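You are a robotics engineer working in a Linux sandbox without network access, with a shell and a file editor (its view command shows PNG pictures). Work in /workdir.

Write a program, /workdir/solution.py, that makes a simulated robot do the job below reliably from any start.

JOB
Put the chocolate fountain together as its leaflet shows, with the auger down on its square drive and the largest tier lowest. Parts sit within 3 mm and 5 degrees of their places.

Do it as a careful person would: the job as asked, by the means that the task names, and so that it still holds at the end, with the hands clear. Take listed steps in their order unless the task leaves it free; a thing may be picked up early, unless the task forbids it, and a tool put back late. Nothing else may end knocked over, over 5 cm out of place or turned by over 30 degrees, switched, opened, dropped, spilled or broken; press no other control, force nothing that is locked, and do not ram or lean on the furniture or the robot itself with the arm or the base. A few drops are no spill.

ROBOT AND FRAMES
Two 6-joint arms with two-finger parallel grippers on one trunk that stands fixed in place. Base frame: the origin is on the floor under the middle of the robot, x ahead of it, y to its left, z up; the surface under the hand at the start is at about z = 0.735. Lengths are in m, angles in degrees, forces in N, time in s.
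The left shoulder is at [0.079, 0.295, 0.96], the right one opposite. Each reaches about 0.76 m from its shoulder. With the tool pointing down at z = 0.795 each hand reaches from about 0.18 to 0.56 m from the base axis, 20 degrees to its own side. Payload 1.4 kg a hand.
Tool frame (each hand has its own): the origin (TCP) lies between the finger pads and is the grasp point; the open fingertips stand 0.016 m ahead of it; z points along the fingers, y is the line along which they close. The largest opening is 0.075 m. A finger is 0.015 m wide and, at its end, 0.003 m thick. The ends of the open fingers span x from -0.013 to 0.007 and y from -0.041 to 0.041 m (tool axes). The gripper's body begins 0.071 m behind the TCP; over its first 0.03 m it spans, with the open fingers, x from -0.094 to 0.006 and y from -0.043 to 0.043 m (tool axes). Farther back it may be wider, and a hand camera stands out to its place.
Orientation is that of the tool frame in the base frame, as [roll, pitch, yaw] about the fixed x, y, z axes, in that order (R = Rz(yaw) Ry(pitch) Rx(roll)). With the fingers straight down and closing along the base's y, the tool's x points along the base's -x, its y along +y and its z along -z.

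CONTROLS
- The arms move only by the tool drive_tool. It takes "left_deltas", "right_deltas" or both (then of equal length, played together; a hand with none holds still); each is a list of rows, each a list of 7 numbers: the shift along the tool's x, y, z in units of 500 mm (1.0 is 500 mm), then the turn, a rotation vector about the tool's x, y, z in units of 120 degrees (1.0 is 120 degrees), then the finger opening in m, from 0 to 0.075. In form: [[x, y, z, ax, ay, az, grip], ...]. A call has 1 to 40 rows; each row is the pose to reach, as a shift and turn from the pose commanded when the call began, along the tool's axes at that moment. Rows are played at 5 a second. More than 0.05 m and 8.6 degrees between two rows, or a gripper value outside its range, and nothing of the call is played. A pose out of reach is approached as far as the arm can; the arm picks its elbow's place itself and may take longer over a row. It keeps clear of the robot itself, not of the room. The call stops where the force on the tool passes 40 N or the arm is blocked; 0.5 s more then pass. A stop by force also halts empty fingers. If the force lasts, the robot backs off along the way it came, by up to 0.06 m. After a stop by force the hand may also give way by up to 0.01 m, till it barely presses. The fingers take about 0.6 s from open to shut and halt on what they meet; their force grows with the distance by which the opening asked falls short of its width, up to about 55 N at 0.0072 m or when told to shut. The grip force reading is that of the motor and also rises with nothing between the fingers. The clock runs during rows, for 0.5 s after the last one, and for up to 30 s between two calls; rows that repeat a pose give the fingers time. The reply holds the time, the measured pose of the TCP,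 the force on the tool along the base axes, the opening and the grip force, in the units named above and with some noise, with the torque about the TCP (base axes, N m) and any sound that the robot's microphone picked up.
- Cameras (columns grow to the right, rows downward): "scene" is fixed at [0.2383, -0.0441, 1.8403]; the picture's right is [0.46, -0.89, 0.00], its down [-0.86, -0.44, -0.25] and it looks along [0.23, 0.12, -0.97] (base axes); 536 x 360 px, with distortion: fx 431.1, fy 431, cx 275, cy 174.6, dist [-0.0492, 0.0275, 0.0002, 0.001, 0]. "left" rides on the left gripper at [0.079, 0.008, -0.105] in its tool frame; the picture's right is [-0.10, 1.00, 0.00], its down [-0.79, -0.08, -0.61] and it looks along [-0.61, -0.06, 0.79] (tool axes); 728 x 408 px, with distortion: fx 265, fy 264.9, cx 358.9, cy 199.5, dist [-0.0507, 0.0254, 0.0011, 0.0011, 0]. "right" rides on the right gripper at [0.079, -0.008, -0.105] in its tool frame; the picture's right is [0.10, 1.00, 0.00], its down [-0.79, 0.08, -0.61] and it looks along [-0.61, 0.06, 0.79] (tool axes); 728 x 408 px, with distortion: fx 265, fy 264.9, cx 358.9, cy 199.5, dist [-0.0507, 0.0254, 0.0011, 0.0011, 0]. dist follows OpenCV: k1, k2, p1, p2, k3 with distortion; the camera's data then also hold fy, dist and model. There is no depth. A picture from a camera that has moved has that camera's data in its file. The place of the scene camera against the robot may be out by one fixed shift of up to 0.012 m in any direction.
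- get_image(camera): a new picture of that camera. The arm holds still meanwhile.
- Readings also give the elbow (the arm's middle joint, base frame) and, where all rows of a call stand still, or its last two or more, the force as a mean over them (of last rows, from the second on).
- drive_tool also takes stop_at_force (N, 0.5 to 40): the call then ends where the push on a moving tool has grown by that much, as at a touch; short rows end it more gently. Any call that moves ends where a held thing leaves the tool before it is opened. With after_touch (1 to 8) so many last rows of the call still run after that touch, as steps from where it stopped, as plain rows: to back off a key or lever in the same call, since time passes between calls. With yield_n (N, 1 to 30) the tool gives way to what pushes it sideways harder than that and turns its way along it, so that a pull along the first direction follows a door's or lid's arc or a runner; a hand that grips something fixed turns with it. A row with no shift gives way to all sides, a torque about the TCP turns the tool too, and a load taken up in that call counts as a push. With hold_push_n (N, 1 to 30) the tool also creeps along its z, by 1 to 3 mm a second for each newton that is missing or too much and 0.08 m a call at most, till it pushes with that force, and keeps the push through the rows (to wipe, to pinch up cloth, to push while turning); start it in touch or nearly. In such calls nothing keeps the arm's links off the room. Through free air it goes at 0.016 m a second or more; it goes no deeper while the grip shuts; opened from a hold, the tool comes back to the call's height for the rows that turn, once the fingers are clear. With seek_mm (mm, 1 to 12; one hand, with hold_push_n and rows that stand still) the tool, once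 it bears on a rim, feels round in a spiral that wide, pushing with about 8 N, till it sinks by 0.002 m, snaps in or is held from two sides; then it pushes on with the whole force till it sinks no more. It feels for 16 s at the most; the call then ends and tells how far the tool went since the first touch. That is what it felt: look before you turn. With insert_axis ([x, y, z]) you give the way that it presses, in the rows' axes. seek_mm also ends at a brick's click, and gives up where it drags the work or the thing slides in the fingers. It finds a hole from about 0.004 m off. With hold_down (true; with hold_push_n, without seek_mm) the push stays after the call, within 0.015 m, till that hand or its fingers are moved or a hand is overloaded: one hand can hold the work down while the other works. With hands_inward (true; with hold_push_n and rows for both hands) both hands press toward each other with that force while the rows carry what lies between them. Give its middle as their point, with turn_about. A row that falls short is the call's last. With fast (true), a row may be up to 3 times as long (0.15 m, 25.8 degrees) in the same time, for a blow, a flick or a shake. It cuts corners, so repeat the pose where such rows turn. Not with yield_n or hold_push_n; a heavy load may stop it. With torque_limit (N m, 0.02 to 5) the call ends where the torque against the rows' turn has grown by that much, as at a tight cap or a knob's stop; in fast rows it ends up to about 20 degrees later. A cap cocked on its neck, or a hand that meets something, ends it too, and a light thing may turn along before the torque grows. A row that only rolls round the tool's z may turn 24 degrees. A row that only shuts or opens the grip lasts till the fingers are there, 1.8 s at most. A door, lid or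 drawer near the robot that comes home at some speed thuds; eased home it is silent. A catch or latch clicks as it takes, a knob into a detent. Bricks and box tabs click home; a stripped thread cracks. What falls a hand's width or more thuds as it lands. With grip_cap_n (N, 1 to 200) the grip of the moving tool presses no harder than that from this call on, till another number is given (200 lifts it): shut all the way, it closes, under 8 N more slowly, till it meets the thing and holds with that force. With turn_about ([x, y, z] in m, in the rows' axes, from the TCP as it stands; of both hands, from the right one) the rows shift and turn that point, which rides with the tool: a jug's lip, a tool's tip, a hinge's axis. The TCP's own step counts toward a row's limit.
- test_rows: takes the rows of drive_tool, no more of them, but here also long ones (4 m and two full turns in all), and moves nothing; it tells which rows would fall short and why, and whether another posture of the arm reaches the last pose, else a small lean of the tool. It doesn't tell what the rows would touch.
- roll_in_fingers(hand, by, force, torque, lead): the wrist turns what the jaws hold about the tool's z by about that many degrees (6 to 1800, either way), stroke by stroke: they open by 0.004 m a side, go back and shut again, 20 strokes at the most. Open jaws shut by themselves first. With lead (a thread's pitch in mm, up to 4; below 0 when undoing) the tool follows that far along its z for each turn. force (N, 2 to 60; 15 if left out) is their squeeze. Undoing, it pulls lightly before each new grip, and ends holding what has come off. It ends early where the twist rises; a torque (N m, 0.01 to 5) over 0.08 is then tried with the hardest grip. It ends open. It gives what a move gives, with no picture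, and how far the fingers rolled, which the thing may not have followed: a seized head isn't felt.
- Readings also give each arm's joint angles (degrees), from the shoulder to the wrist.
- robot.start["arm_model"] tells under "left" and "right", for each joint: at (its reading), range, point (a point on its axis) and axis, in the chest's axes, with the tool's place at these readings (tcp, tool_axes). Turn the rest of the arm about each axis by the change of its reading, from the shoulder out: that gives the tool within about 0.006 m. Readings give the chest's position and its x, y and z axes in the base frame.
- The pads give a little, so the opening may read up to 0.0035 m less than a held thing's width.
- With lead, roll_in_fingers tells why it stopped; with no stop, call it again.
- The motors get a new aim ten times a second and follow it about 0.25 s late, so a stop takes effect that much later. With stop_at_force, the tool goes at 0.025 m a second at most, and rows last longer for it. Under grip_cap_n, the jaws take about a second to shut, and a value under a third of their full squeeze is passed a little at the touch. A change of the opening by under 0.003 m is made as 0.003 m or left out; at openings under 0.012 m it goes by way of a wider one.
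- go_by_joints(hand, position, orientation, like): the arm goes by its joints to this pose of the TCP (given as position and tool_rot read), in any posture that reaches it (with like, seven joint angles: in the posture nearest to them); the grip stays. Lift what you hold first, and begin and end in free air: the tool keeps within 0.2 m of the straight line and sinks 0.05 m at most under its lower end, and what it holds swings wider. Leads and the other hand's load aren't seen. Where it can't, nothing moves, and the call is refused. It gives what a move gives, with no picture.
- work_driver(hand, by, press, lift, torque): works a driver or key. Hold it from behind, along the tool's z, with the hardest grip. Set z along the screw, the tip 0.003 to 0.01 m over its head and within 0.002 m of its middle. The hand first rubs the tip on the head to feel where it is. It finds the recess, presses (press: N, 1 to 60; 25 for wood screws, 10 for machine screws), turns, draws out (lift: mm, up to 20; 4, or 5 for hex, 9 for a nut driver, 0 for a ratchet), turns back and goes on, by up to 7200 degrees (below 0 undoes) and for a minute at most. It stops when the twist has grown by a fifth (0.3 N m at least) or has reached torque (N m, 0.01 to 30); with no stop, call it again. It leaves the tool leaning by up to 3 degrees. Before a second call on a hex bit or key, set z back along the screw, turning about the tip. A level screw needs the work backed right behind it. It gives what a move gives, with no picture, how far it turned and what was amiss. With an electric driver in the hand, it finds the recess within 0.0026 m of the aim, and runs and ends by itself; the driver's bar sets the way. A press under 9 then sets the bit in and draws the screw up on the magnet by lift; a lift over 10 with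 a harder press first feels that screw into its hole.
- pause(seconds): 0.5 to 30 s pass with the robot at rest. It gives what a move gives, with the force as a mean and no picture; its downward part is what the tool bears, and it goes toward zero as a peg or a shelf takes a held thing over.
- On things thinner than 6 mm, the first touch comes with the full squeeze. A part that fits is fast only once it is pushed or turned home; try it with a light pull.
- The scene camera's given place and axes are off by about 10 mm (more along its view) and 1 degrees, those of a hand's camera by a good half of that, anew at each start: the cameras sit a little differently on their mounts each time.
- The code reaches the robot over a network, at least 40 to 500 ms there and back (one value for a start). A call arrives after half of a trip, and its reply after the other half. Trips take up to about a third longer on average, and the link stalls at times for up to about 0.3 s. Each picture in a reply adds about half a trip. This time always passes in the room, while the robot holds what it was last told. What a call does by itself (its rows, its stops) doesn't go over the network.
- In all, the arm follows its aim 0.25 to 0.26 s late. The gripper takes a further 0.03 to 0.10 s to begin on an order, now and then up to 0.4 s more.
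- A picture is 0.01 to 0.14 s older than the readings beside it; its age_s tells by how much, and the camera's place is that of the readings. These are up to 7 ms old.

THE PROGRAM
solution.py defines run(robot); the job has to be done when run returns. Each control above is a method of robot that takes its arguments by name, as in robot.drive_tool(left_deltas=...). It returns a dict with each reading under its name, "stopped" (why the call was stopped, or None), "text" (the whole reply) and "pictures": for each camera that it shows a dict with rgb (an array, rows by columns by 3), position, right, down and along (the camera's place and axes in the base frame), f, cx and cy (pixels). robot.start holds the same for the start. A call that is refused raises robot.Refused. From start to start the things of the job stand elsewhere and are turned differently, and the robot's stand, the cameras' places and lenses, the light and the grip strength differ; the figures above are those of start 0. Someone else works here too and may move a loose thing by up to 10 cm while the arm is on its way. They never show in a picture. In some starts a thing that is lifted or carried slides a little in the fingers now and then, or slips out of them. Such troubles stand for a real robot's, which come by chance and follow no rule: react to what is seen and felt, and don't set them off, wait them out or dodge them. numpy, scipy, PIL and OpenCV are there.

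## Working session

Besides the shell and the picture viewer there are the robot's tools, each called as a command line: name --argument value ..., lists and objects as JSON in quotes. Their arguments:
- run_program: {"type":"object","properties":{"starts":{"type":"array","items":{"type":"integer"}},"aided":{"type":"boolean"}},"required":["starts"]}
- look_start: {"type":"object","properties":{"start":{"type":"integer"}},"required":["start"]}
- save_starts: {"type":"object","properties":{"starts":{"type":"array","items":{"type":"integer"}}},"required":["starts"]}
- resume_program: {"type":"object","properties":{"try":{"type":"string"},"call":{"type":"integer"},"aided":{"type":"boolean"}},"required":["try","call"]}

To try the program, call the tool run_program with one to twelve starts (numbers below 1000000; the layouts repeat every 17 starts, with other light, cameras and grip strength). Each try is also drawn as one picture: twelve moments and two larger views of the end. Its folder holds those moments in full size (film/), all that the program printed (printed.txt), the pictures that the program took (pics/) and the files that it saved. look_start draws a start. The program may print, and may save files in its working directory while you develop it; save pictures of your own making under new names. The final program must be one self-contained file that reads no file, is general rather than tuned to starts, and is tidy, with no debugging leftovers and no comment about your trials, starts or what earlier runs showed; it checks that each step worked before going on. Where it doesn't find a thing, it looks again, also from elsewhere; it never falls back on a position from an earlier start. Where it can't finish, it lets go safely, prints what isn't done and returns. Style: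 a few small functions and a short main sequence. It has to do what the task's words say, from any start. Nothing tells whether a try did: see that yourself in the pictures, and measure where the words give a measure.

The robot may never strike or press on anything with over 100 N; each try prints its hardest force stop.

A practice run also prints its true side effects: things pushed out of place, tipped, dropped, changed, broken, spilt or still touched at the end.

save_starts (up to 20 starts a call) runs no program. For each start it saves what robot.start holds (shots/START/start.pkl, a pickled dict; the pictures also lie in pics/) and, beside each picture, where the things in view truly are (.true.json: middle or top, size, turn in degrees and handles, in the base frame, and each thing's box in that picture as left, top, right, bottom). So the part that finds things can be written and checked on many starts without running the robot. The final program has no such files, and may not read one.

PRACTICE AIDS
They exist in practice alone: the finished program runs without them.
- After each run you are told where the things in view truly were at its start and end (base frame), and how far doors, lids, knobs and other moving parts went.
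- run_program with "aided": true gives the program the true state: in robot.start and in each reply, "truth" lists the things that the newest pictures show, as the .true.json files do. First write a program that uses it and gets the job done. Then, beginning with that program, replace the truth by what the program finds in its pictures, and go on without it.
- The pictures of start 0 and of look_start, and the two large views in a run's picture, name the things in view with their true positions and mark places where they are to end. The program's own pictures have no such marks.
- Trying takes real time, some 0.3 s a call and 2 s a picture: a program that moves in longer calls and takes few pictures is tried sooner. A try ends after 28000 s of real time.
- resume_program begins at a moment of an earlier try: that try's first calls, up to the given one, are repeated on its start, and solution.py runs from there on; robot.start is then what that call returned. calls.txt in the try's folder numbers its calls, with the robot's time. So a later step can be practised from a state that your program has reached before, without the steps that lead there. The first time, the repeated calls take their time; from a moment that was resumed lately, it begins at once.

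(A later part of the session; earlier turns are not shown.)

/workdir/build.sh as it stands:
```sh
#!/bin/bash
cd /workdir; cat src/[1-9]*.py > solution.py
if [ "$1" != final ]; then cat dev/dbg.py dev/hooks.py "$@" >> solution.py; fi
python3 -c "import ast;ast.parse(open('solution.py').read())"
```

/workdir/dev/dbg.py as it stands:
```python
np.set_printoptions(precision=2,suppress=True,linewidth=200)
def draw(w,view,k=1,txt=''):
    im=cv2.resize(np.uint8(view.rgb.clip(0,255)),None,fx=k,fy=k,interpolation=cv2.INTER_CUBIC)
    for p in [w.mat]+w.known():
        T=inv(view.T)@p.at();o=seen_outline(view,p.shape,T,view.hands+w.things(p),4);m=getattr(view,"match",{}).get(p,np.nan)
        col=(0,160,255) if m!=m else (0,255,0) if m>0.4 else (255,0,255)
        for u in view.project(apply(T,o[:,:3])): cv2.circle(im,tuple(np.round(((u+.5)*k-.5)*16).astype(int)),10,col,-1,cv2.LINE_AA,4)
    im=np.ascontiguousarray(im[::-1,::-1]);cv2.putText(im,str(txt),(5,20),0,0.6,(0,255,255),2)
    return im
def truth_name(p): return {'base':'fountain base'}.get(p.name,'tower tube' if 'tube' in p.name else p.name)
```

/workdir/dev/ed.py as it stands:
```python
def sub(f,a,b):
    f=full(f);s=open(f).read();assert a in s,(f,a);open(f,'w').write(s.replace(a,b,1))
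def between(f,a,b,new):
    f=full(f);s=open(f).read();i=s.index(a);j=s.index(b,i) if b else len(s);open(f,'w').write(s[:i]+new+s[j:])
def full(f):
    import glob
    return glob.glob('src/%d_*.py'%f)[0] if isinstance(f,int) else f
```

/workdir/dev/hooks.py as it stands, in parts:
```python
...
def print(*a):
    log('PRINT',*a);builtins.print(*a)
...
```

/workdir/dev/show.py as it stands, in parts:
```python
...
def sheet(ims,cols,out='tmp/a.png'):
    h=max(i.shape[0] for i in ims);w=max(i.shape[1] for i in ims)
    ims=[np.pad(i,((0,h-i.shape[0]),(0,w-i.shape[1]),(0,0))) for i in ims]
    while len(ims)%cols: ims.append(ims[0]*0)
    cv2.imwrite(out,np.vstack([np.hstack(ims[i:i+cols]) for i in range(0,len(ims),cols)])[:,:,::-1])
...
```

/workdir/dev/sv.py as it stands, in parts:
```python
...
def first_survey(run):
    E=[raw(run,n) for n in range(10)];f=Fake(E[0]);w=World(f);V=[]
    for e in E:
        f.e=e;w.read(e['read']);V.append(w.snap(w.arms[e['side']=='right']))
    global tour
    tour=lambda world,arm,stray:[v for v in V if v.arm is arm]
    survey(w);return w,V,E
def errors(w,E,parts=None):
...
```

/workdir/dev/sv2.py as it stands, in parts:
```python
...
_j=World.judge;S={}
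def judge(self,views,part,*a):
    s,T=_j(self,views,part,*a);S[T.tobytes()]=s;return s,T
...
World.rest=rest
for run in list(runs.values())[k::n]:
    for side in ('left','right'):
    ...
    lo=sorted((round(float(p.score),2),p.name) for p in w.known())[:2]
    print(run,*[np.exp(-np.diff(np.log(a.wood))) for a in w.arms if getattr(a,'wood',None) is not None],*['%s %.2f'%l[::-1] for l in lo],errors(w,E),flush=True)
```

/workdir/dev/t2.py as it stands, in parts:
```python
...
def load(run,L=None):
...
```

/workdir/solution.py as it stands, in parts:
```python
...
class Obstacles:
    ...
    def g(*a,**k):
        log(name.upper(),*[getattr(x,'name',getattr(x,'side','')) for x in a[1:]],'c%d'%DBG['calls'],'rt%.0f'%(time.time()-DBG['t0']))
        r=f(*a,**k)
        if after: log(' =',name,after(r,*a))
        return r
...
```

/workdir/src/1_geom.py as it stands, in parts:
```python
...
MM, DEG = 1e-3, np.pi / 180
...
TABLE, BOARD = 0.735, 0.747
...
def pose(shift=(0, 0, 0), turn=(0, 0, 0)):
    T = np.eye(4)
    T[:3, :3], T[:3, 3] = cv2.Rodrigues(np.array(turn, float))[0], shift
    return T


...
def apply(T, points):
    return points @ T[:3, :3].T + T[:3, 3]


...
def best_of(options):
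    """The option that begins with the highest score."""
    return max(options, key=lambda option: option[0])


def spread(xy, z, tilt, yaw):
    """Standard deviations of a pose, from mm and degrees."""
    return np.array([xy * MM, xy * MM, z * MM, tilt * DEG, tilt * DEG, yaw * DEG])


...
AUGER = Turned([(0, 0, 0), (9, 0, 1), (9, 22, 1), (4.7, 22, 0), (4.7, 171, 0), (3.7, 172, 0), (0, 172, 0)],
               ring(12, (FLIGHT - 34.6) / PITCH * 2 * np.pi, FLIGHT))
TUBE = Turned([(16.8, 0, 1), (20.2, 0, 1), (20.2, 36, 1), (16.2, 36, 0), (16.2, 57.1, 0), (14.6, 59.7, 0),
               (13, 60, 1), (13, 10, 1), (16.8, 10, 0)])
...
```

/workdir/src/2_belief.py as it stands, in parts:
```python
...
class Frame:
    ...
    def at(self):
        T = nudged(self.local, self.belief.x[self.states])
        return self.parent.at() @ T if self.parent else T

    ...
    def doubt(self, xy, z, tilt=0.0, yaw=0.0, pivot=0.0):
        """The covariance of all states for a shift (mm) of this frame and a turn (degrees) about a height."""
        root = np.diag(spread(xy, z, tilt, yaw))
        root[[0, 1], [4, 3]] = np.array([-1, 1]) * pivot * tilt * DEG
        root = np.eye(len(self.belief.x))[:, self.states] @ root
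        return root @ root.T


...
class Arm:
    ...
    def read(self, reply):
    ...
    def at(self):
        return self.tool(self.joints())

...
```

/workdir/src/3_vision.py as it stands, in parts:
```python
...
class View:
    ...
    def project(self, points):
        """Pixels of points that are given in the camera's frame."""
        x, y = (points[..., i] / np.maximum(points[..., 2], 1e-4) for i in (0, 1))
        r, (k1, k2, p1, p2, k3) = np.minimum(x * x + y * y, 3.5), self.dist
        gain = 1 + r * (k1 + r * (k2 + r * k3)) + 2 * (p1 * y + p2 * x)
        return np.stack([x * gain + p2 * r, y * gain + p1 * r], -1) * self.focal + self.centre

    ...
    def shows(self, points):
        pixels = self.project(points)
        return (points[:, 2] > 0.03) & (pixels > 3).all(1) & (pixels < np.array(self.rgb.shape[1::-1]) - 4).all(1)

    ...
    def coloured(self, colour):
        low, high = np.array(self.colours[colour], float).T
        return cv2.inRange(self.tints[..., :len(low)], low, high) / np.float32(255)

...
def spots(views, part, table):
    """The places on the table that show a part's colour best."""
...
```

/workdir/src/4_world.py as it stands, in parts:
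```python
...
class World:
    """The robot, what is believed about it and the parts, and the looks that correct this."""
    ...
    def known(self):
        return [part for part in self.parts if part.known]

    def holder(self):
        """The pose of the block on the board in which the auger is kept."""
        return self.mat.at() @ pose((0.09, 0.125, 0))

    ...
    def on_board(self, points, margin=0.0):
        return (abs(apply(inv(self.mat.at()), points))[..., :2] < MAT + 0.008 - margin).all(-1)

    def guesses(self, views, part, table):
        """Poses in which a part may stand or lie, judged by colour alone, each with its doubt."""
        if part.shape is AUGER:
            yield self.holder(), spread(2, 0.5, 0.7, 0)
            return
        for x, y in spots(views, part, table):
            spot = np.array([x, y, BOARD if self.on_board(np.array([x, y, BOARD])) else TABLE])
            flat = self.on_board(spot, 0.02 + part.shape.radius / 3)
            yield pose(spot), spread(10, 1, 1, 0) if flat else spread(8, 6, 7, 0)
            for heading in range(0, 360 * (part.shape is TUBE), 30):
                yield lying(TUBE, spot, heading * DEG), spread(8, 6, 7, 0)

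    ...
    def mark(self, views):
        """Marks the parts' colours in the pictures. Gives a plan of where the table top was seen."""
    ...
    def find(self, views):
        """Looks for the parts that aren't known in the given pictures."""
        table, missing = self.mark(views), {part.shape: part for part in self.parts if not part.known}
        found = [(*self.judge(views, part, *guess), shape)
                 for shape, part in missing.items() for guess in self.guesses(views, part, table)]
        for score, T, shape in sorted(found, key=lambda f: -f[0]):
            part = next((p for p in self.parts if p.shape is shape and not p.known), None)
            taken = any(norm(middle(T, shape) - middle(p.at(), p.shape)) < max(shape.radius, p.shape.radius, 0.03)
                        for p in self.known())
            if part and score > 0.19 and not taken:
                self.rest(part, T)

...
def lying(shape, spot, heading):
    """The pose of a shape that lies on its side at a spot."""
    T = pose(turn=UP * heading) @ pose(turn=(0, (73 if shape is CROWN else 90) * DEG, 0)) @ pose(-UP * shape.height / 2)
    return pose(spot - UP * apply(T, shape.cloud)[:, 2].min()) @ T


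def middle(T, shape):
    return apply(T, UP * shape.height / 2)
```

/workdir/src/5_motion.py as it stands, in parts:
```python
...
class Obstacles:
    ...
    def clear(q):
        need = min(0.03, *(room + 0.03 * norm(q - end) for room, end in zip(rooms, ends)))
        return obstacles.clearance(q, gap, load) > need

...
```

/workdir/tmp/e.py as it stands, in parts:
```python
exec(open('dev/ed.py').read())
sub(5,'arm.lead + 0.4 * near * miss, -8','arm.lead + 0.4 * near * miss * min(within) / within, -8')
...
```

```bash
cd /workdir && export OMP_NUM_THREADS=1 OPENBLAS_NUM_THREADS=1; cat > dev/f3.py <<'E'
exec(open('dev/sv.py').read().split("if __name__")[0])
I=[]
for run,k in [('028_start170',1),('018_start85',1),('014_start59',4),('012_start33',8)]:
    w,V,E=first_survey(run);p=w.parts[k];table=w.mark(V);c=middle(p.at(),p.shape);print(run,p.name,p.shape.radius,c,[((s-c[:2])/MM).round() for s in spots(V,p,table) if norm(s-c[:2])<0.1],[round(float(v.match[p]),2) for v in V if v.match[p]>=0])
    S=[v for v in sorted(V,key=lambda v:norm(v.T[:3,3]-c)) if v.shows(apply(inv(v.T),c)[None]) and v.match[p]>=0][:3]
    for v in (S+S+S)[:3]:
        u=tuple(map(float,v.project(apply(inv(v.T),c))));m=np.dstack([v.coloured('wood'),v.marks['steel'],v.coloured('blue')])*255;n=int(3*p.shape.radius*265/apply(inv(v.T),c)[2])
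        I+=[cv2.resize(cv2.getRectSubPix(np.uint8(a.clip(0,255)),(n,n),u),(280,280),interpolation=cv2.INTER_CUBIC)[::-1,::-1] for a in (v.rgb,m)]
sheet(I,6)
E
python3 dev/f3.py
```

```text
028_start170 basin 0.08600000000000001 [0.58 0.43 0.76] [array([13., 47.])] [0.92, 0.84, 0.88]
018_start85 basin 0.08600000000000001 [0.58 0.43 0.76] [array([17., 36.])] [0.78, 0.74, 0.73]
014_start59 large tier 0.062 [ 0.61 -0.31  0.76] [array([-19.,   6.])] [0.56, 0.59, 0.55, 0.46]
012_start33 small tier 0.0381 [ 0.37 -0.52  0.76] [array([ 3., 16.])] [0.69]
```

View /workdir/tmp/a.png

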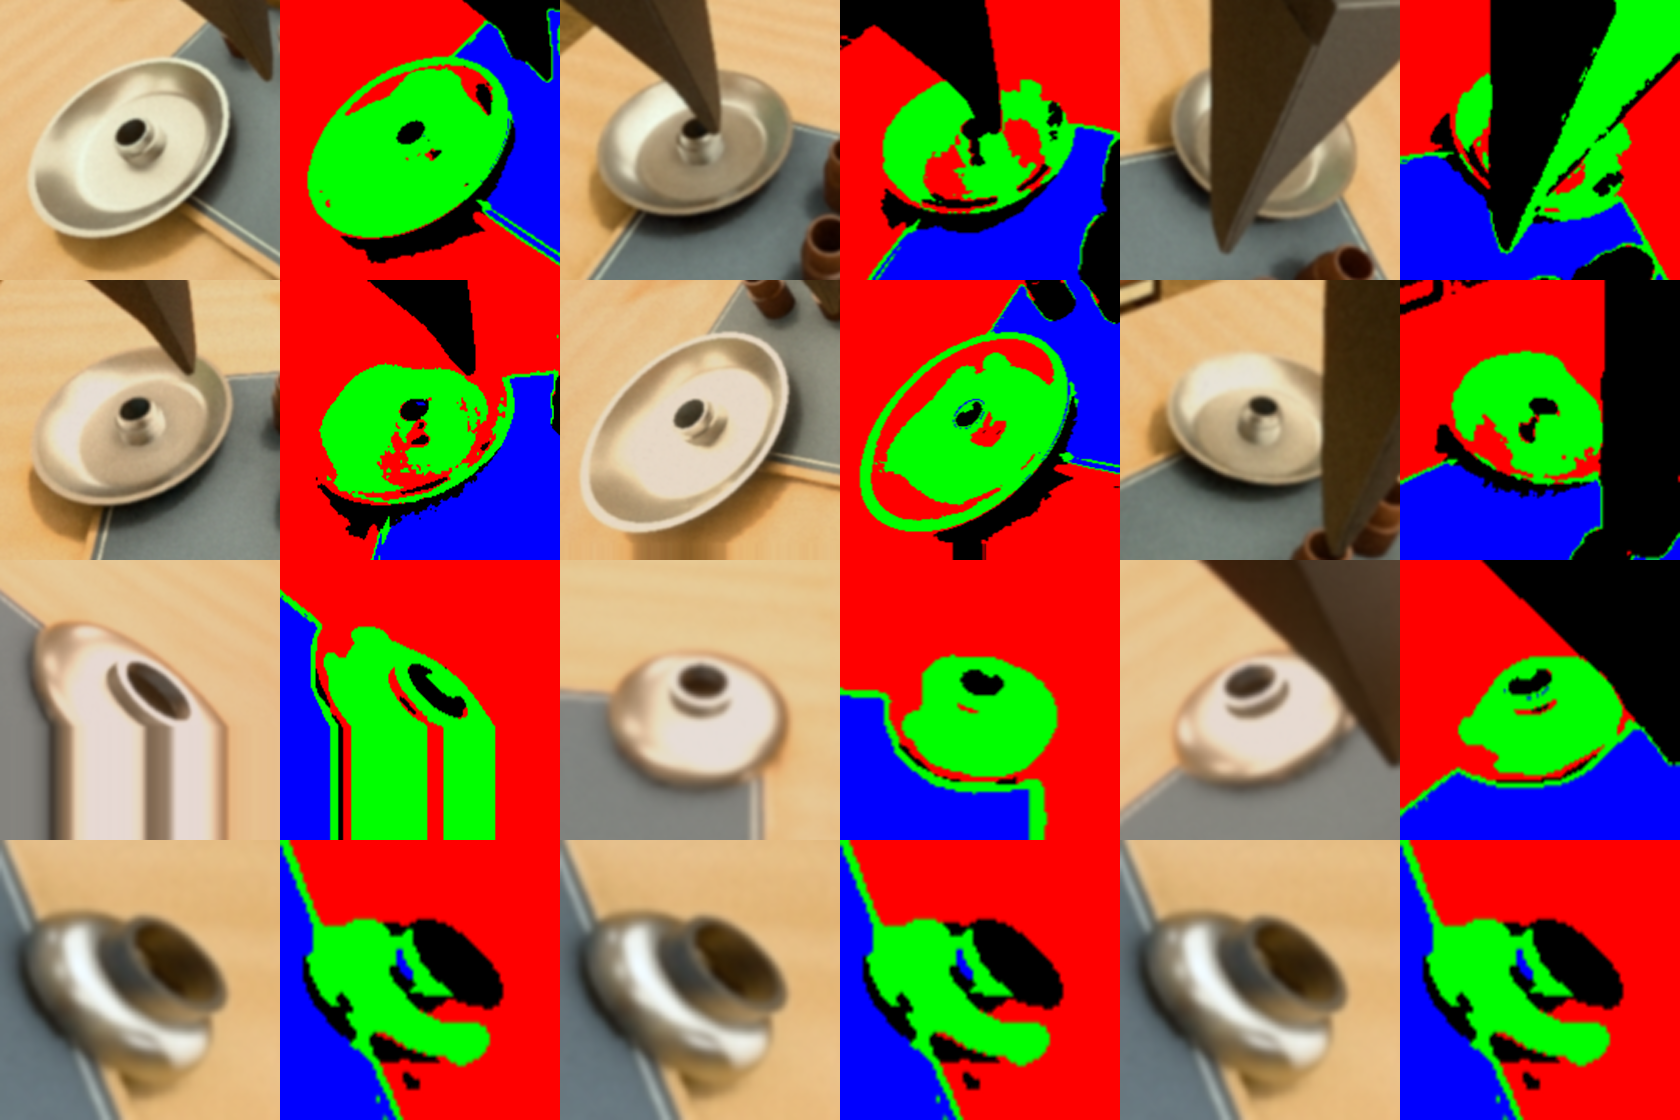

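```bash
cd /workdir && export OMP_NUM_THREADS=1 OPENBLAS_NUM_THREADS=1; python3 - <<'E'
exec(open('dev/ed.py').read())
between(4,'    def guesses(self, views, part, table):','    def judge(self','''    def guesses(self, part, place):
        """Poses in which a part may stand or lie at a place on the table, each with its doubt."""
        spot = np.r_[place, BOARD if self.on_board(np.r_[place, BOARD]) else TABLE]
        flat = self.on_board(spot, 0.02 + part.shape.radius / 3)
        yield pose(spot), spread(10, 1, 1, 0) if flat else spread(8, 6, 7, 0)
        for heading in range(0, 360 * (part.shape is TUBE), 30):
            yield lying(TUBE, spot, heading * DEG), spread(8, 6, 7, 0)

    def candidates(self, views, part, table):
        """Judged poses of a part at the places that show its colour. A promising pose is searched around again."""
        if part.shape is AUGER:
            yield self.judge(views, part, self.holder(), spread(2, 0.5, 0.7, 0))
            return
        for place in spots(views, part, table):
            for _ in range(2):
                score, T = best_of(self.judge(views, part, *guess) for guess in self.guesses(part, place))
                if score < 0.07:
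                    break
                place = middle(T, part.shape)[:2]
                yield score, T

''')
sub(4,'''        """Looks for the parts that aren't known in the given pictures."""
        table, missing = self.mark(views), {part.shape: part for part in self.parts if not part.known}
        found = [(*self.judge(views, part, *guess), shape)
                 for shape, part in missing.items() for guess in self.guesses(views, part, table)]
        for score, T, shape in sorted(found, key=lambda f: -f[0]):''','''        """Looks for the parts that aren't known. Large shapes take precedence, as a small one also fits into them."""
        table, missing = self.mark(views), {part.shape: part for part in self.parts if not part.known}
        found = [(*option, shape) for shape, part in missing.items() for option in self.candidates(views, part, table)]
        for score, T, shape in sorted(found, key=lambda f: -f[0] * f[2].radius):''')
E
awk 'length>120' src/*.py; python3 - <<'E'
s=open('dev/sv2.py').read()
s=s.replace("for run in list(","""C=[]
if hasattr(World,'candidates'):
    _c=World.candidates
    def cands(self,views,part,table):
        for s,T in _c(self,views,part,table): C.append((s,middle(T,part.shape),part));yield s,T
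    World.candidates=cands
def rivals(w):
    o=[]
    for s,c,p in C:
        q=min(w.known(),key=lambda q:norm(middle(q.at(),q.shape)-c));near=norm(middle(q.at(),q.shape)-c)<max(p.shape.radius,q.shape.radius,0.03)
        if near and q.shape is not p.shape and s>0.17 and s*p.shape.radius>0.8*q.score*q.shape.radius: o.append('%s@%s %.2f/%.2f'%(p.name[:5],q.name[:5],s,s*p.shape.radius/q.score/q.shape.radius))
        if not near and s>0.15: o.append('%s@none %.2f'%(p.name[:5],s))
    C.clear();return 'RIVALS '+' '.join(sorted(set(o))) if o else ''
for run in list(""").replace("errors(w,E),flush","errors(w,E),rivals(w),flush")
open('dev/sv2.py','w').write(s)
E
(for k in 0 1; do (python3 dev/sv2.py $k 2 0 > tmp/sv_0$k.txt 2>&1; python3 dev/sv2.py $k 2 1 > tmp/sv_1$k.txt 2>&1) & done; wait); for m in 0 1; do echo mode $m; sort tmp/sv_$m?.txt | grep -E " 0\.[012]|\['|EXC|RIV"; cat tmp/sv_$m?.txt | wc -l; done
```

```text
Still running in the background as job /tmp/bash_jobs.1000/4812ef0a5179 (pid 8868).
```

```bash
cat /tmp/bash_jobs.1000/4812ef0a5179/stdout /tmp/bash_jobs.1000/4812ef0a5179/stderr | sed 's/\[1[^]]*\] //g' | cut -c1-220
```

```text
mode 0
012_start23 auger 0.32 upper tube 0.36 [] RIVALS upper@none 0.20
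012_start26 upper tube 0.40 large tier 0.46 [] RIVALS crown@none 0.18
012_start33 small tier 0.22 auger 0.40 [] 
013_start40 upper tube 0.38 auger 0.40 [] RIVALS crown@none 0.18 upper@none 0.26
013_start41 auger 0.36 large tier 0.43 [] RIVALS upper@none 0.21 upper@none 0.23
013_start44 auger 0.43 small tier 0.45 [] RIVALS crown@none 0.18
014_start36 auger 0.38 upper tube 0.39 [] RIVALS upper@none 0.16
014_start52 upper tube 0.41 auger 0.48 [] RIVALS upper@none 0.19
014_start59 auger 0.34 large tier 0.36 ['large tier d2 t11/3'] RIVALS crown@none 0.19 crown@none 0.21 mediu@large 0.37/0.84 mediu@large 0.39/0.89 upper@none 0.24
014_start60 upper tube 0.46 middle tube 0.48 [] RIVALS crown@none 0.20
014_start63 auger 0.42 upper tube 0.43 [] RIVALS upper@none 0.17 upper@none 0.19
016_start62 auger 0.39 medium tier 0.44 [] RIVALS crown@none 0.21
016_start67 small tier 0.22 upper tube 0.41 [] 
017_start68 auger 0.35 middle tube 0.39 [] RIVALS upper@none 0.16
017_start69 middle tube 0.40 upper tube 0.40 [] RIVALS upper@none 0.19 upper@none 0.21
017_start70 auger 0.41 upper tube 0.43 [] RIVALS upper@none 0.19
017_start74 auger 0.35 middle tube 0.36 [] RIVALS crown@none 0.15
017_start75 auger 0.33 small tier 0.43 [] RIVALS crown@none 0.21 upper@none 0.21
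017_start77 upper tube 0.45 auger 0.46 [] RIVALS crown@none 0.18
017_start80 auger 0.40 small tier 0.45 [] RIVALS crown@none 0.18 upper@none 0.16 upper@none 0.17
018_start83 auger 0.39 upper tube 0.43 [] RIVALS crown@none 0.16
018_start85 small tier 0.32 auger 0.35 ['large tier d1 t5/0'] RIVALS crown@none 0.16 upper@none 0.16 upper@none 0.17
018_start86 upper tube 0.38 auger 0.41 [] RIVALS crown@none 0.17 upper@none 0.21
018_start87 auger 0.36 upper tube 0.37 [] RIVALS upper@none 0.23 upper@none 0.24
018_start90 large tier 0.46 auger 0.47 [] RIVALS crown@none 0.17
018_start91 upper tube 0.40 auger 0.41 [] RIVALS crown@none 0.18 crown@none 0.22 upper@none 0.23
018_start93 auger 0.35 upper tube 0.39 [] RIVALS crown@none 0.18
018_start96 auger 0.37 upper tube 0.44 [] RIVALS crown@none 0.16
023_start128 upper tube 0.44 large tier 0.45 [] RIVALS crown@none 0.19
023_start133 auger 0.39 small tier 0.40 [] RIVALS crown@none 0.20
023_start134 auger 0.40 upper tube 0.43 ['auger d9 t0/0'] 
027_start158 auger 0.41 large tier 0.45 [] RIVALS crown@none 0.16 upper@none 0.15
027_start159 auger 0.38 upper tube 0.38 [] RIVALS crown@none 0.17
027_start160 auger 0.37 small tier 0.42 [] RIVALS crown@none 0.16
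027_start161 auger 0.37 middle tube 0.41 [] RIVALS crown@none 0.20
027_start162 auger 0.43 upper tube 0.44 [] RIVALS crown@none 0.17
028_start163 auger 0.42 large tier 0.45 [] RIVALS crown@none 0.22
028_start166 small tier 0.26 auger 0.30 [] RIVALS upper@none 0.17 upper@none 0.21
028_start168 auger 0.44 small tier 0.46 [] RIVALS crown@none 0.16
028_start170 auger 0.30 small tier 0.39 [] RIVALS crown@none 0.15
028_start173 upper tube 0.32 auger 0.35 [] RIVALS crown@none 0.19
030_start171 auger 0.31 upper tube 0.38 [] RIVALS crown@none 0.20
030_start179 auger 0.42 large tier 0.46 [] RIVALS crown@none 0.17 crown@none 0.23
030_start180 auger 0.41 upper tube 0.44 [] RIVALS crown@none 0.17
030_start186 small tier 0.29 upper tube 0.37 [] 
030_start187 auger 0.37 small tier 0.37 ['large tier d3 t5/0'] 
63
mode 1
012_start23 auger 0.32 upper tube 0.35 [] RIVALS crown@none 0.16 upper@none 0.15 upper@none 0.20
012_start26 upper tube 0.41 large tier 0.47 [] RIVALS crown@none 0.18
012_start33 auger 0.40 upper tube 0.43 ['small tier MISSING'] RIVALS small@none 0.20 small@none 0.21 small@none 0.22
013_start39 auger 0.46 small tier 0.47 [] RIVALS crown@none 0.16 crown@none 0.17
013_start40 upper tube 0.39 auger 0.40 [] RIVALS crown@none 0.16 crown@none 0.18 upper@none 0.27
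013_start41 auger 0.36 large tier 0.42 [] RIVALS upper@none 0.23
013_start44 auger 0.43 small tier 0.45 [] RIVALS crown@none 0.18
014_start36 auger 0.37 upper tube 0.39 [] RIVALS upper@none 0.17
014_start50 small tier 0.25 upper tube 0.41 [] 
014_start52 upper tube 0.41 auger 0.48 [] RIVALS upper@none 0.19
014_start59 auger 0.34 large tier 0.34 ['large tier d4 t18/3'] RIVALS crown@none 0.19 crown@none 0.21 mediu@large 0.36/0.86 mediu@large 0.38/0.91 upper@none 0.24
014_start60 middle tube 0.48 upper tube 0.48 [] RIVALS crown@none 0.20
014_start63 auger 0.42 upper tube 0.45 [] RIVALS upper@none 0.20 upper@none 0.21
014_start66 auger 0.41 small tier 0.43 ['crown d6 t5/0'] RIVALS upper@none 0.16
016_start62 auger 0.39 medium tier 0.42 [] RIVALS crown@none 0.21
016_start67 small tier 0.24 auger 0.42 ['small tier d7 t17/14'] 
017_start69 upper tube 0.40 middle tube 0.42 [] RIVALS upper@none 0.19
017_start70 auger 0.40 upper tube 0.41 [] RIVALS upper@none 0.18
017_start74 auger 0.34 upper tube 0.35 [] RIVALS crown@none 0.15
017_start75 auger 0.33 small tier 0.43 [] RIVALS crown@none 0.22 upper@none 0.20
017_start77 upper tube 0.44 auger 0.46 [] RIVALS crown@none 0.18
017_start80 auger 0.40 small tier 0.46 [] RIVALS crown@none 0.18 upper@none 0.18
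018_start85 small tier 0.32 auger 0.34 ['large tier d1 t5/0'] RIVALS upper@none 0.16 upper@none 0.17
018_start86 upper tube 0.38 auger 0.40 [] RIVALS crown@none 0.17 upper@none 0.20
018_start87 auger 0.36 upper tube 0.37 [] RIVALS upper@none 0.22 upper@none 0.23
018_start91 auger 0.41 upper tube 0.41 [] RIVALS crown@none 0.18 crown@none 0.23
018_start93 auger 0.38 upper tube 0.39 [] RIVALS crown@none 0.18
018_start96 auger 0.38 upper tube 0.42 [] RIVALS crown@none 0.15
023_start128 large tier 0.44 upper tube 0.45 [] RIVALS crown@none 0.19
023_start134 auger 0.41 upper tube 0.43 ['large tier d4 t6/0'] 
027_start158 auger 0.41 large tier 0.45 [] RIVALS crown@none 0.18
027_start159 auger 0.38 upper tube 0.38 [] RIVALS crown@none 0.18
027_start160 auger 0.37 small tier 0.42 [] RIVALS crown@none 0.16
027_start161 auger 0.35 middle tube 0.40 [] RIVALS crown@none 0.20
027_start162 auger 0.43 upper tube 0.43 [] RIVALS crown@none 0.17
028_start163 auger 0.42 large tier 0.45 [] RIVALS crown@none 0.22
028_start166 small tier 0.23 auger 0.29 [] 
028_start170 auger 0.30 small tier 0.39 [] RIVALS crown@none 0.15
028_start173 upper tube 0.33 auger 0.35 [] RIVALS crown@none 0.18
030_start171 auger 0.31 upper tube 0.40 [] RIVALS crown@none 0.20
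030_start172 auger 0.35 upper tube 0.35 [] RIVALS crown@none 0.16
030_start179 auger 0.42 large tier 0.46 [] RIVALS crown@none 0.19 crown@none 0.25
030_start180 auger 0.42 large tier 0.44 [] RIVALS crown@none 0.18
030_start186 small tier 0.28 upper tube 0.37 [] 
030_start187 small tier 0.36 auger 0.38 ['large tier d3 t5/0'] RIVALS upper@none 0.16
63
```

save_starts --starts '[1020,1021,1022,1023,1024,1025,1026,1027,1028,1029,1030,1031,1032,1033,1034,1035,1036,1037,1038,1039]'

```text
shots/1020: start.pkl, pics/000_scene.true.json, pics/000_right.true.json, pics/000_left.true.json
shots/1021: start.pkl, pics/000_scene.true.json, pics/000_right.true.json, pics/000_left.true.json
shots/1022: start.pkl, pics/000_scene.true.json, pics/000_right.true.json, pics/000_left.true.json
shots/1023: start.pkl, pics/000_scene.true.json, pics/000_right.true.json, pics/000_left.true.json
shots/1024: start.pkl, pics/000_scene.true.json, pics/000_right.true.json, pics/000_left.true.json
shots/1025: start.pkl, pics/000_scene.true.json, pics/000_right.true.json, pics/000_left.true.json
shots/1026: start.pkl, pics/000_scene.true.json, pics/000_right.true.json, pics/000_left.true.json
shots/1027: start.pkl, pics/000_scene.true.json, pics/000_right.true.json, pics/000_left.true.json
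shots/1028: start.pkl, pics/000_scene.true.json, pics/000_right.true.json, pics/000_left.true.json
shots/1029: start.pkl, pics/000_scene.true.json, pics/000_right.true.json, pics/000_left.true.json
shots/1030: start.pkl, pics/000_scene.true.json, pics/000_right.true.json, pics/000_left.true.json
shots/1031: start.pkl, pics/000_scene.true.json, pics/000_right.true.json, pics/000_left.true.json
shots/1032: start.pkl, pics/000_scene.true.json, pics/000_right.true.json, pics/000_left.true.json
shots/1033: start.pkl, pics/000_scene.true.json, pics/000_right.true.json, pics/000_left.true.json
shots/1034: start.pkl, pics/000_scene.true.json, pics/000_right.true.json, pics/000_left.true.json
shots/1035: start.pkl, pics/000_scene.true.json, pics/000_right.true.json, pics/000_left.true.json
shots/1036: start.pkl, pics/000_scene.true.json, pics/000_right.true.json, pics/000_left.true.json
shots/1037: start.pkl, pics/000_scene.true.json, pics/000_right.true.json, pics/000_left.true.json
shots/1038: start.pkl, pics/000_scene.true.json, pics/000_right.true.json, pics/000_left.true.json
shots/1039: start.pkl, pics/000_scene.true.json, pics/000_right.true.json, pics/000_left.true.json
```

save_starts --starts '[1040,1041,1042,1043,1044,1045,1046,1047,1048,1049,1050,1051,1052,1053,1054,1055,1056,1057,1058,1059]'

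```text
shots/1040: start.pkl, pics/000_scene.true.json, pics/000_right.true.json, pics/000_left.true.json
shots/1041: start.pkl, pics/000_scene.true.json, pics/000_right.true.json, pics/000_left.true.json
shots/1042: start.pkl, pics/000_scene.true.json, pics/000_right.true.json, pics/000_left.true.json
shots/1043: start.pkl, pics/000_scene.true.json, pics/000_right.true.json, pics/000_left.true.json
shots/1044: start.pkl, pics/000_scene.true.json, pics/000_right.true.json, pics/000_left.true.json
shots/1045: start.pkl, pics/000_scene.true.json, pics/000_right.true.json, pics/000_left.true.json
shots/1046: start.pkl, pics/000_scene.true.json, pics/000_right.true.json, pics/000_left.true.json
shots/1047: start.pkl, pics/000_scene.true.json, pics/000_right.true.json, pics/000_left.true.json
shots/1048: start.pkl, pics/000_scene.true.json, pics/000_right.true.json, pics/000_left.true.json
shots/1049: start.pkl, pics/000_scene.true.json, pics/000_right.true.json, pics/000_left.true.json
shots/1050: start.pkl, pics/000_scene.true.json, pics/000_right.true.json, pics/000_left.true.json
shots/1051: start.pkl, pics/000_scene.true.json, pics/000_right.true.json, pics/000_left.true.json
shots/1052: start.pkl, pics/000_scene.true.json, pics/000_right.true.json, pics/000_left.true.json
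shots/1053: start.pkl, pics/000_scene.true.json, pics/000_right.true.json, pics/000_left.true.json
shots/1054: start.pkl, pics/000_scene.true.json, pics/000_right.true.json, pics/000_left.true.json
shots/1055: start.pkl, pics/000_scene.true.json, pics/000_right.true.json, pics/000_left.true.json
shots/1056: start.pkl, pics/000_scene.true.json, pics/000_right.true.json, pics/000_left.true.json
shots/1057: start.pkl, pics/000_scene.true.json, pics/000_right.true.json, pics/000_left.true.json
shots/1058: start.pkl, pics/000_scene.true.json, pics/000_right.true.json, pics/000_left.true.json
shots/1059: start.pkl, pics/000_scene.true.json, pics/000_right.true.json, pics/000_left.true.json
```

save_starts --starts '[1060,1061,1062,1063,1064,1065,1066,1067,1068,1069,1070,1071,1072,1073,1074,1075,1076,1077,1078,1079]'

```text
shots/1060: start.pkl, pics/000_scene.true.json, pics/000_right.true.json, pics/000_left.true.json
shots/1061: start.pkl, pics/000_scene.true.json, pics/000_right.true.json, pics/000_left.true.json
shots/1062: start.pkl, pics/000_scene.true.json, pics/000_right.true.json, pics/000_left.true.json
shots/1063: start.pkl, pics/000_scene.true.json, pics/000_right.true.json, pics/000_left.true.json
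shots/1064: start.pkl, pics/000_scene.true.json, pics/000_right.true.json, pics/000_left.true.json
shots/1065: start.pkl, pics/000_scene.true.json, pics/000_right.true.json, pics/000_left.true.json
shots/1066: start.pkl, pics/000_scene.true.json, pics/000_right.true.json, pics/000_left.true.json
shots/1067: start.pkl, pics/000_scene.true.json, pics/000_right.true.json, pics/000_left.true.json
shots/1068: start.pkl, pics/000_scene.true.json, pics/000_right.true.json, pics/000_left.true.json
shots/1069: start.pkl, pics/000_scene.true.json, pics/000_right.true.json, pics/000_left.true.json
shots/1070: start.pkl, pics/000_scene.true.json, pics/000_right.true.json, pics/000_left.true.json
shots/1071: start.pkl, pics/000_scene.true.json, pics/000_right.true.json, pics/000_left.true.json
shots/1072: start.pkl, pics/000_scene.true.json, pics/000_right.true.json, pics/000_left.true.json
shots/1073: start.pkl, pics/000_scene.true.json, pics/000_right.true.json, pics/000_left.true.json
shots/1074: start.pkl, pics/000_scene.true.json, pics/000_right.true.json, pics/000_left.true.json
shots/1075: start.pkl, pics/000_scene.true.json, pics/000_right.true.json, pics/000_left.true.json
shots/1076: start.pkl, pics/000_scene.true.json, pics/000_right.true.json, pics/000_left.true.json
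shots/1077: start.pkl, pics/000_scene.true.json, pics/000_right.true.json, pics/000_left.true.json
shots/1078: start.pkl, pics/000_scene.true.json, pics/000_right.true.json, pics/000_left.true.json
shots/1079: start.pkl, pics/000_scene.true.json, pics/000_right.true.json, pics/000_left.true.json
```

save_starts --starts '[1080,1081,1082,1083,1084,1085,1086,1087,1088,1089,1090,1091,1092,1093,1094,1095,1096,1097,1098,1099]'

```text
shots/1080: start.pkl, pics/000_scene.true.json, pics/000_right.true.json, pics/000_left.true.json
shots/1081: start.pkl, pics/000_scene.true.json, pics/000_right.true.json, pics/000_left.true.json
shots/1082: start.pkl, pics/000_scene.true.json, pics/000_right.true.json, pics/000_left.true.json
shots/1083: start.pkl, pics/000_scene.true.json, pics/000_right.true.json, pics/000_left.true.json
shots/1084: start.pkl, pics/000_scene.true.json, pics/000_right.true.json, pics/000_left.true.json
shots/1085: start.pkl, pics/000_scene.true.json, pics/000_right.true.json, pics/000_left.true.json
shots/1086: start.pkl, pics/000_scene.true.json, pics/000_right.true.json, pics/000_left.true.json
shots/1087: start.pkl, pics/000_scene.true.json, pics/000_right.true.json, pics/000_left.true.json
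shots/1088: start.pkl, pics/000_scene.true.json, pics/000_right.true.json, pics/000_left.true.json
shots/1089: start.pkl, pics/000_scene.true.json, pics/000_right.true.json, pics/000_left.true.json
shots/1090: start.pkl, pics/000_scene.true.json, pics/000_right.true.json, pics/000_left.true.json
shots/1091: start.pkl, pics/000_scene.true.json, pics/000_right.true.json, pics/000_left.true.json
shots/1092: start.pkl, pics/000_scene.true.json, pics/000_right.true.json, pics/000_left.true.json
shots/1093: start.pkl, pics/000_scene.true.json, pics/000_right.true.json, pics/000_left.true.json
shots/1094: start.pkl, pics/000_scene.true.json, pics/000_right.true.json, pics/000_left.true.json
shots/1095: start.pkl, pics/000_scene.true.json, pics/000_right.true.json, pics/000_left.true.json
shots/1096: start.pkl, pics/000_scene.true.json, pics/000_right.true.json, pics/000_left.true.json
shots/1097: start.pkl, pics/000_scene.true.json, pics/000_right.true.json, pics/000_left.true.json
shots/1098: start.pkl, pics/000_scene.true.json, pics/000_right.true.json, pics/000_left.true.json
shots/1099: start.pkl, pics/000_scene.true.json, pics/000_right.true.json, pics/000_left.true.json
```

save_starts --starts '[1100,1101,1102,1103,1104,1105,1106,1107,1108,1109,1110,1111,1112,1113,1114,1115,1116,1117,1118,1119]'

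```text
shots/1100: start.pkl, pics/000_scene.true.json, pics/000_right.true.json, pics/000_left.true.json
shots/1101: start.pkl, pics/000_scene.true.json, pics/000_right.true.json, pics/000_left.true.json
shots/1102: start.pkl, pics/000_scene.true.json, pics/000_right.true.json, pics/000_left.true.json
shots/1103: start.pkl, pics/000_scene.true.json, pics/000_right.true.json, pics/000_left.true.json
shots/1104: start.pkl, pics/000_scene.true.json, pics/000_right.true.json, pics/000_left.true.json
shots/1105: start.pkl, pics/000_scene.true.json, pics/000_right.true.json, pics/000_left.true.json
shots/1106: start.pkl, pics/000_scene.true.json, pics/000_right.true.json, pics/000_left.true.json
shots/1107: start.pkl, pics/000_scene.true.json, pics/000_right.true.json, pics/000_left.true.json
shots/1108: start.pkl, pics/000_scene.true.json, pics/000_right.true.json, pics/000_left.true.json
shots/1109: start.pkl, pics/000_scene.true.json, pics/000_right.true.json, pics/000_left.true.json
shots/1110: start.pkl, pics/000_scene.true.json, pics/000_right.true.json, pics/000_left.true.json
shots/1111: start.pkl, pics/000_scene.true.json, pics/000_right.true.json, pics/000_left.true.json
shots/1112: start.pkl, pics/000_scene.true.json, pics/000_right.true.json, pics/000_left.true.json
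shots/1113: start.pkl, pics/000_scene.true.json, pics/000_right.true.json, pics/000_left.true.json
shots/1114: start.pkl, pics/000_scene.true.json, pics/000_right.true.json, pics/000_left.true.json
shots/1115: start.pkl, pics/000_scene.true.json, pics/000_right.true.json, pics/000_left.true.json
shots/1116: start.pkl, pics/000_scene.true.json, pics/000_right.true.json, pics/000_left.true.json
shots/1117: start.pkl, pics/000_scene.true.json, pics/000_right.true.json, pics/000_left.true.json
shots/1118: start.pkl, pics/000_scene.true.json, pics/000_right.true.json, pics/000_left.true.json
shots/1119: start.pkl, pics/000_scene.true.json, pics/000_right.true.json, pics/000_left.true.json
```

```bash
cd /workdir && export OMP_NUM_THREADS=1 OPENBLAS_NUM_THREADS=1; cp -r src bak/src036; ./build.sh final; cp solution.py bak/final036.py; cat > dev/ext.py <<'E'
import glob,cv2,numpy as np,json
R=[]
for d in sorted(glob.glob('shots/1???')):
    for side in ('left','right'):
        raw=np.float32(cv2.imread(d+'/pics/000_%s.png'%side)[:,:,::-1]);im=cv2.GaussianBlur(raw,(0,0),0.7);r,g,b=im[::4,::4].reshape(-1,3).T+1
        k=(r>0.7*np.percentile(r,97))&(g>1.2*b)&(g<2*b)&(r<1.6*g);w=k&(g<232)
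        if w.sum()<100: w=k
        c=np.median([r[w],g[w],b[w]],1);G=raw.mean(2);gr=lambda a:np.percentile(np.hypot(*np.gradient(a)),99.5)
        R.append((d[6:]+side[0],c[0]/c[1],c[1]/c[2],np.median(g[k]),gr(cv2.GaussianBlur(G,(0,0),0.5))/gr(cv2.GaussianBlur(G,(0,0),2)),np.percentile(abs(G-cv2.GaussianBlur(G,(0,0),1.5)),40),json.load(open(d+'/pics/000_%s.json'%side))['f']))
for i,n in enumerate(['r/g','g/b','light','sharp','noise','f'],1):
    S=sorted(R,key=lambda r:r[i]);print(n,*['%s %.2f'%(r[0],r[i]) for r in S[:4]],'| med %.2f |'%S[len(S)//2][i],*['%s %.2f'%(r[0],r[i]) for r in S[-4:]])
E
python3 dev/ext.py
```

```text
r/g 1000r 1.12 1110l 1.14 1026r 1.14 1114r 1.14 | med 1.25 | 1021r 1.38 1074r 1.38 1006r 1.45 1098r 1.48
g/b 1097l 1.25 1091r 1.26 1037r 1.28 1096r 1.28 | med 1.44 | 1112l 1.64 1036r 1.66 1098r 1.72 1006r 1.82
light 1048l 145.84 1021l 151.38 1087l 156.21 1049l 156.93 | med 191.63 | 1026r 226.27 1009r 230.44 1000r 232.43 1019r 254.35
sharp 1029r 1.74 1007r 1.76 1101l 1.77 1118r 1.77 | med 2.15 | 1040l 2.65 1005r 2.70 1041l 2.73 1104l 2.75
noise 1058r 0.52 1107l 0.52 1118r 0.55 1049r 0.55 | med 0.89 | 1087r 1.60 1071l 1.67 1037l 1.78 1011l 1.88
f 1000l 265.00 1000r 265.00 1001l 265.00 1001r 265.00 | med 265.00 | 1118l 265.00 1118r 265.00 1119l 265.00 1119r 265.00
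```

```bash
cd /workdir && ./build.sh
```

```text
(no output)
```

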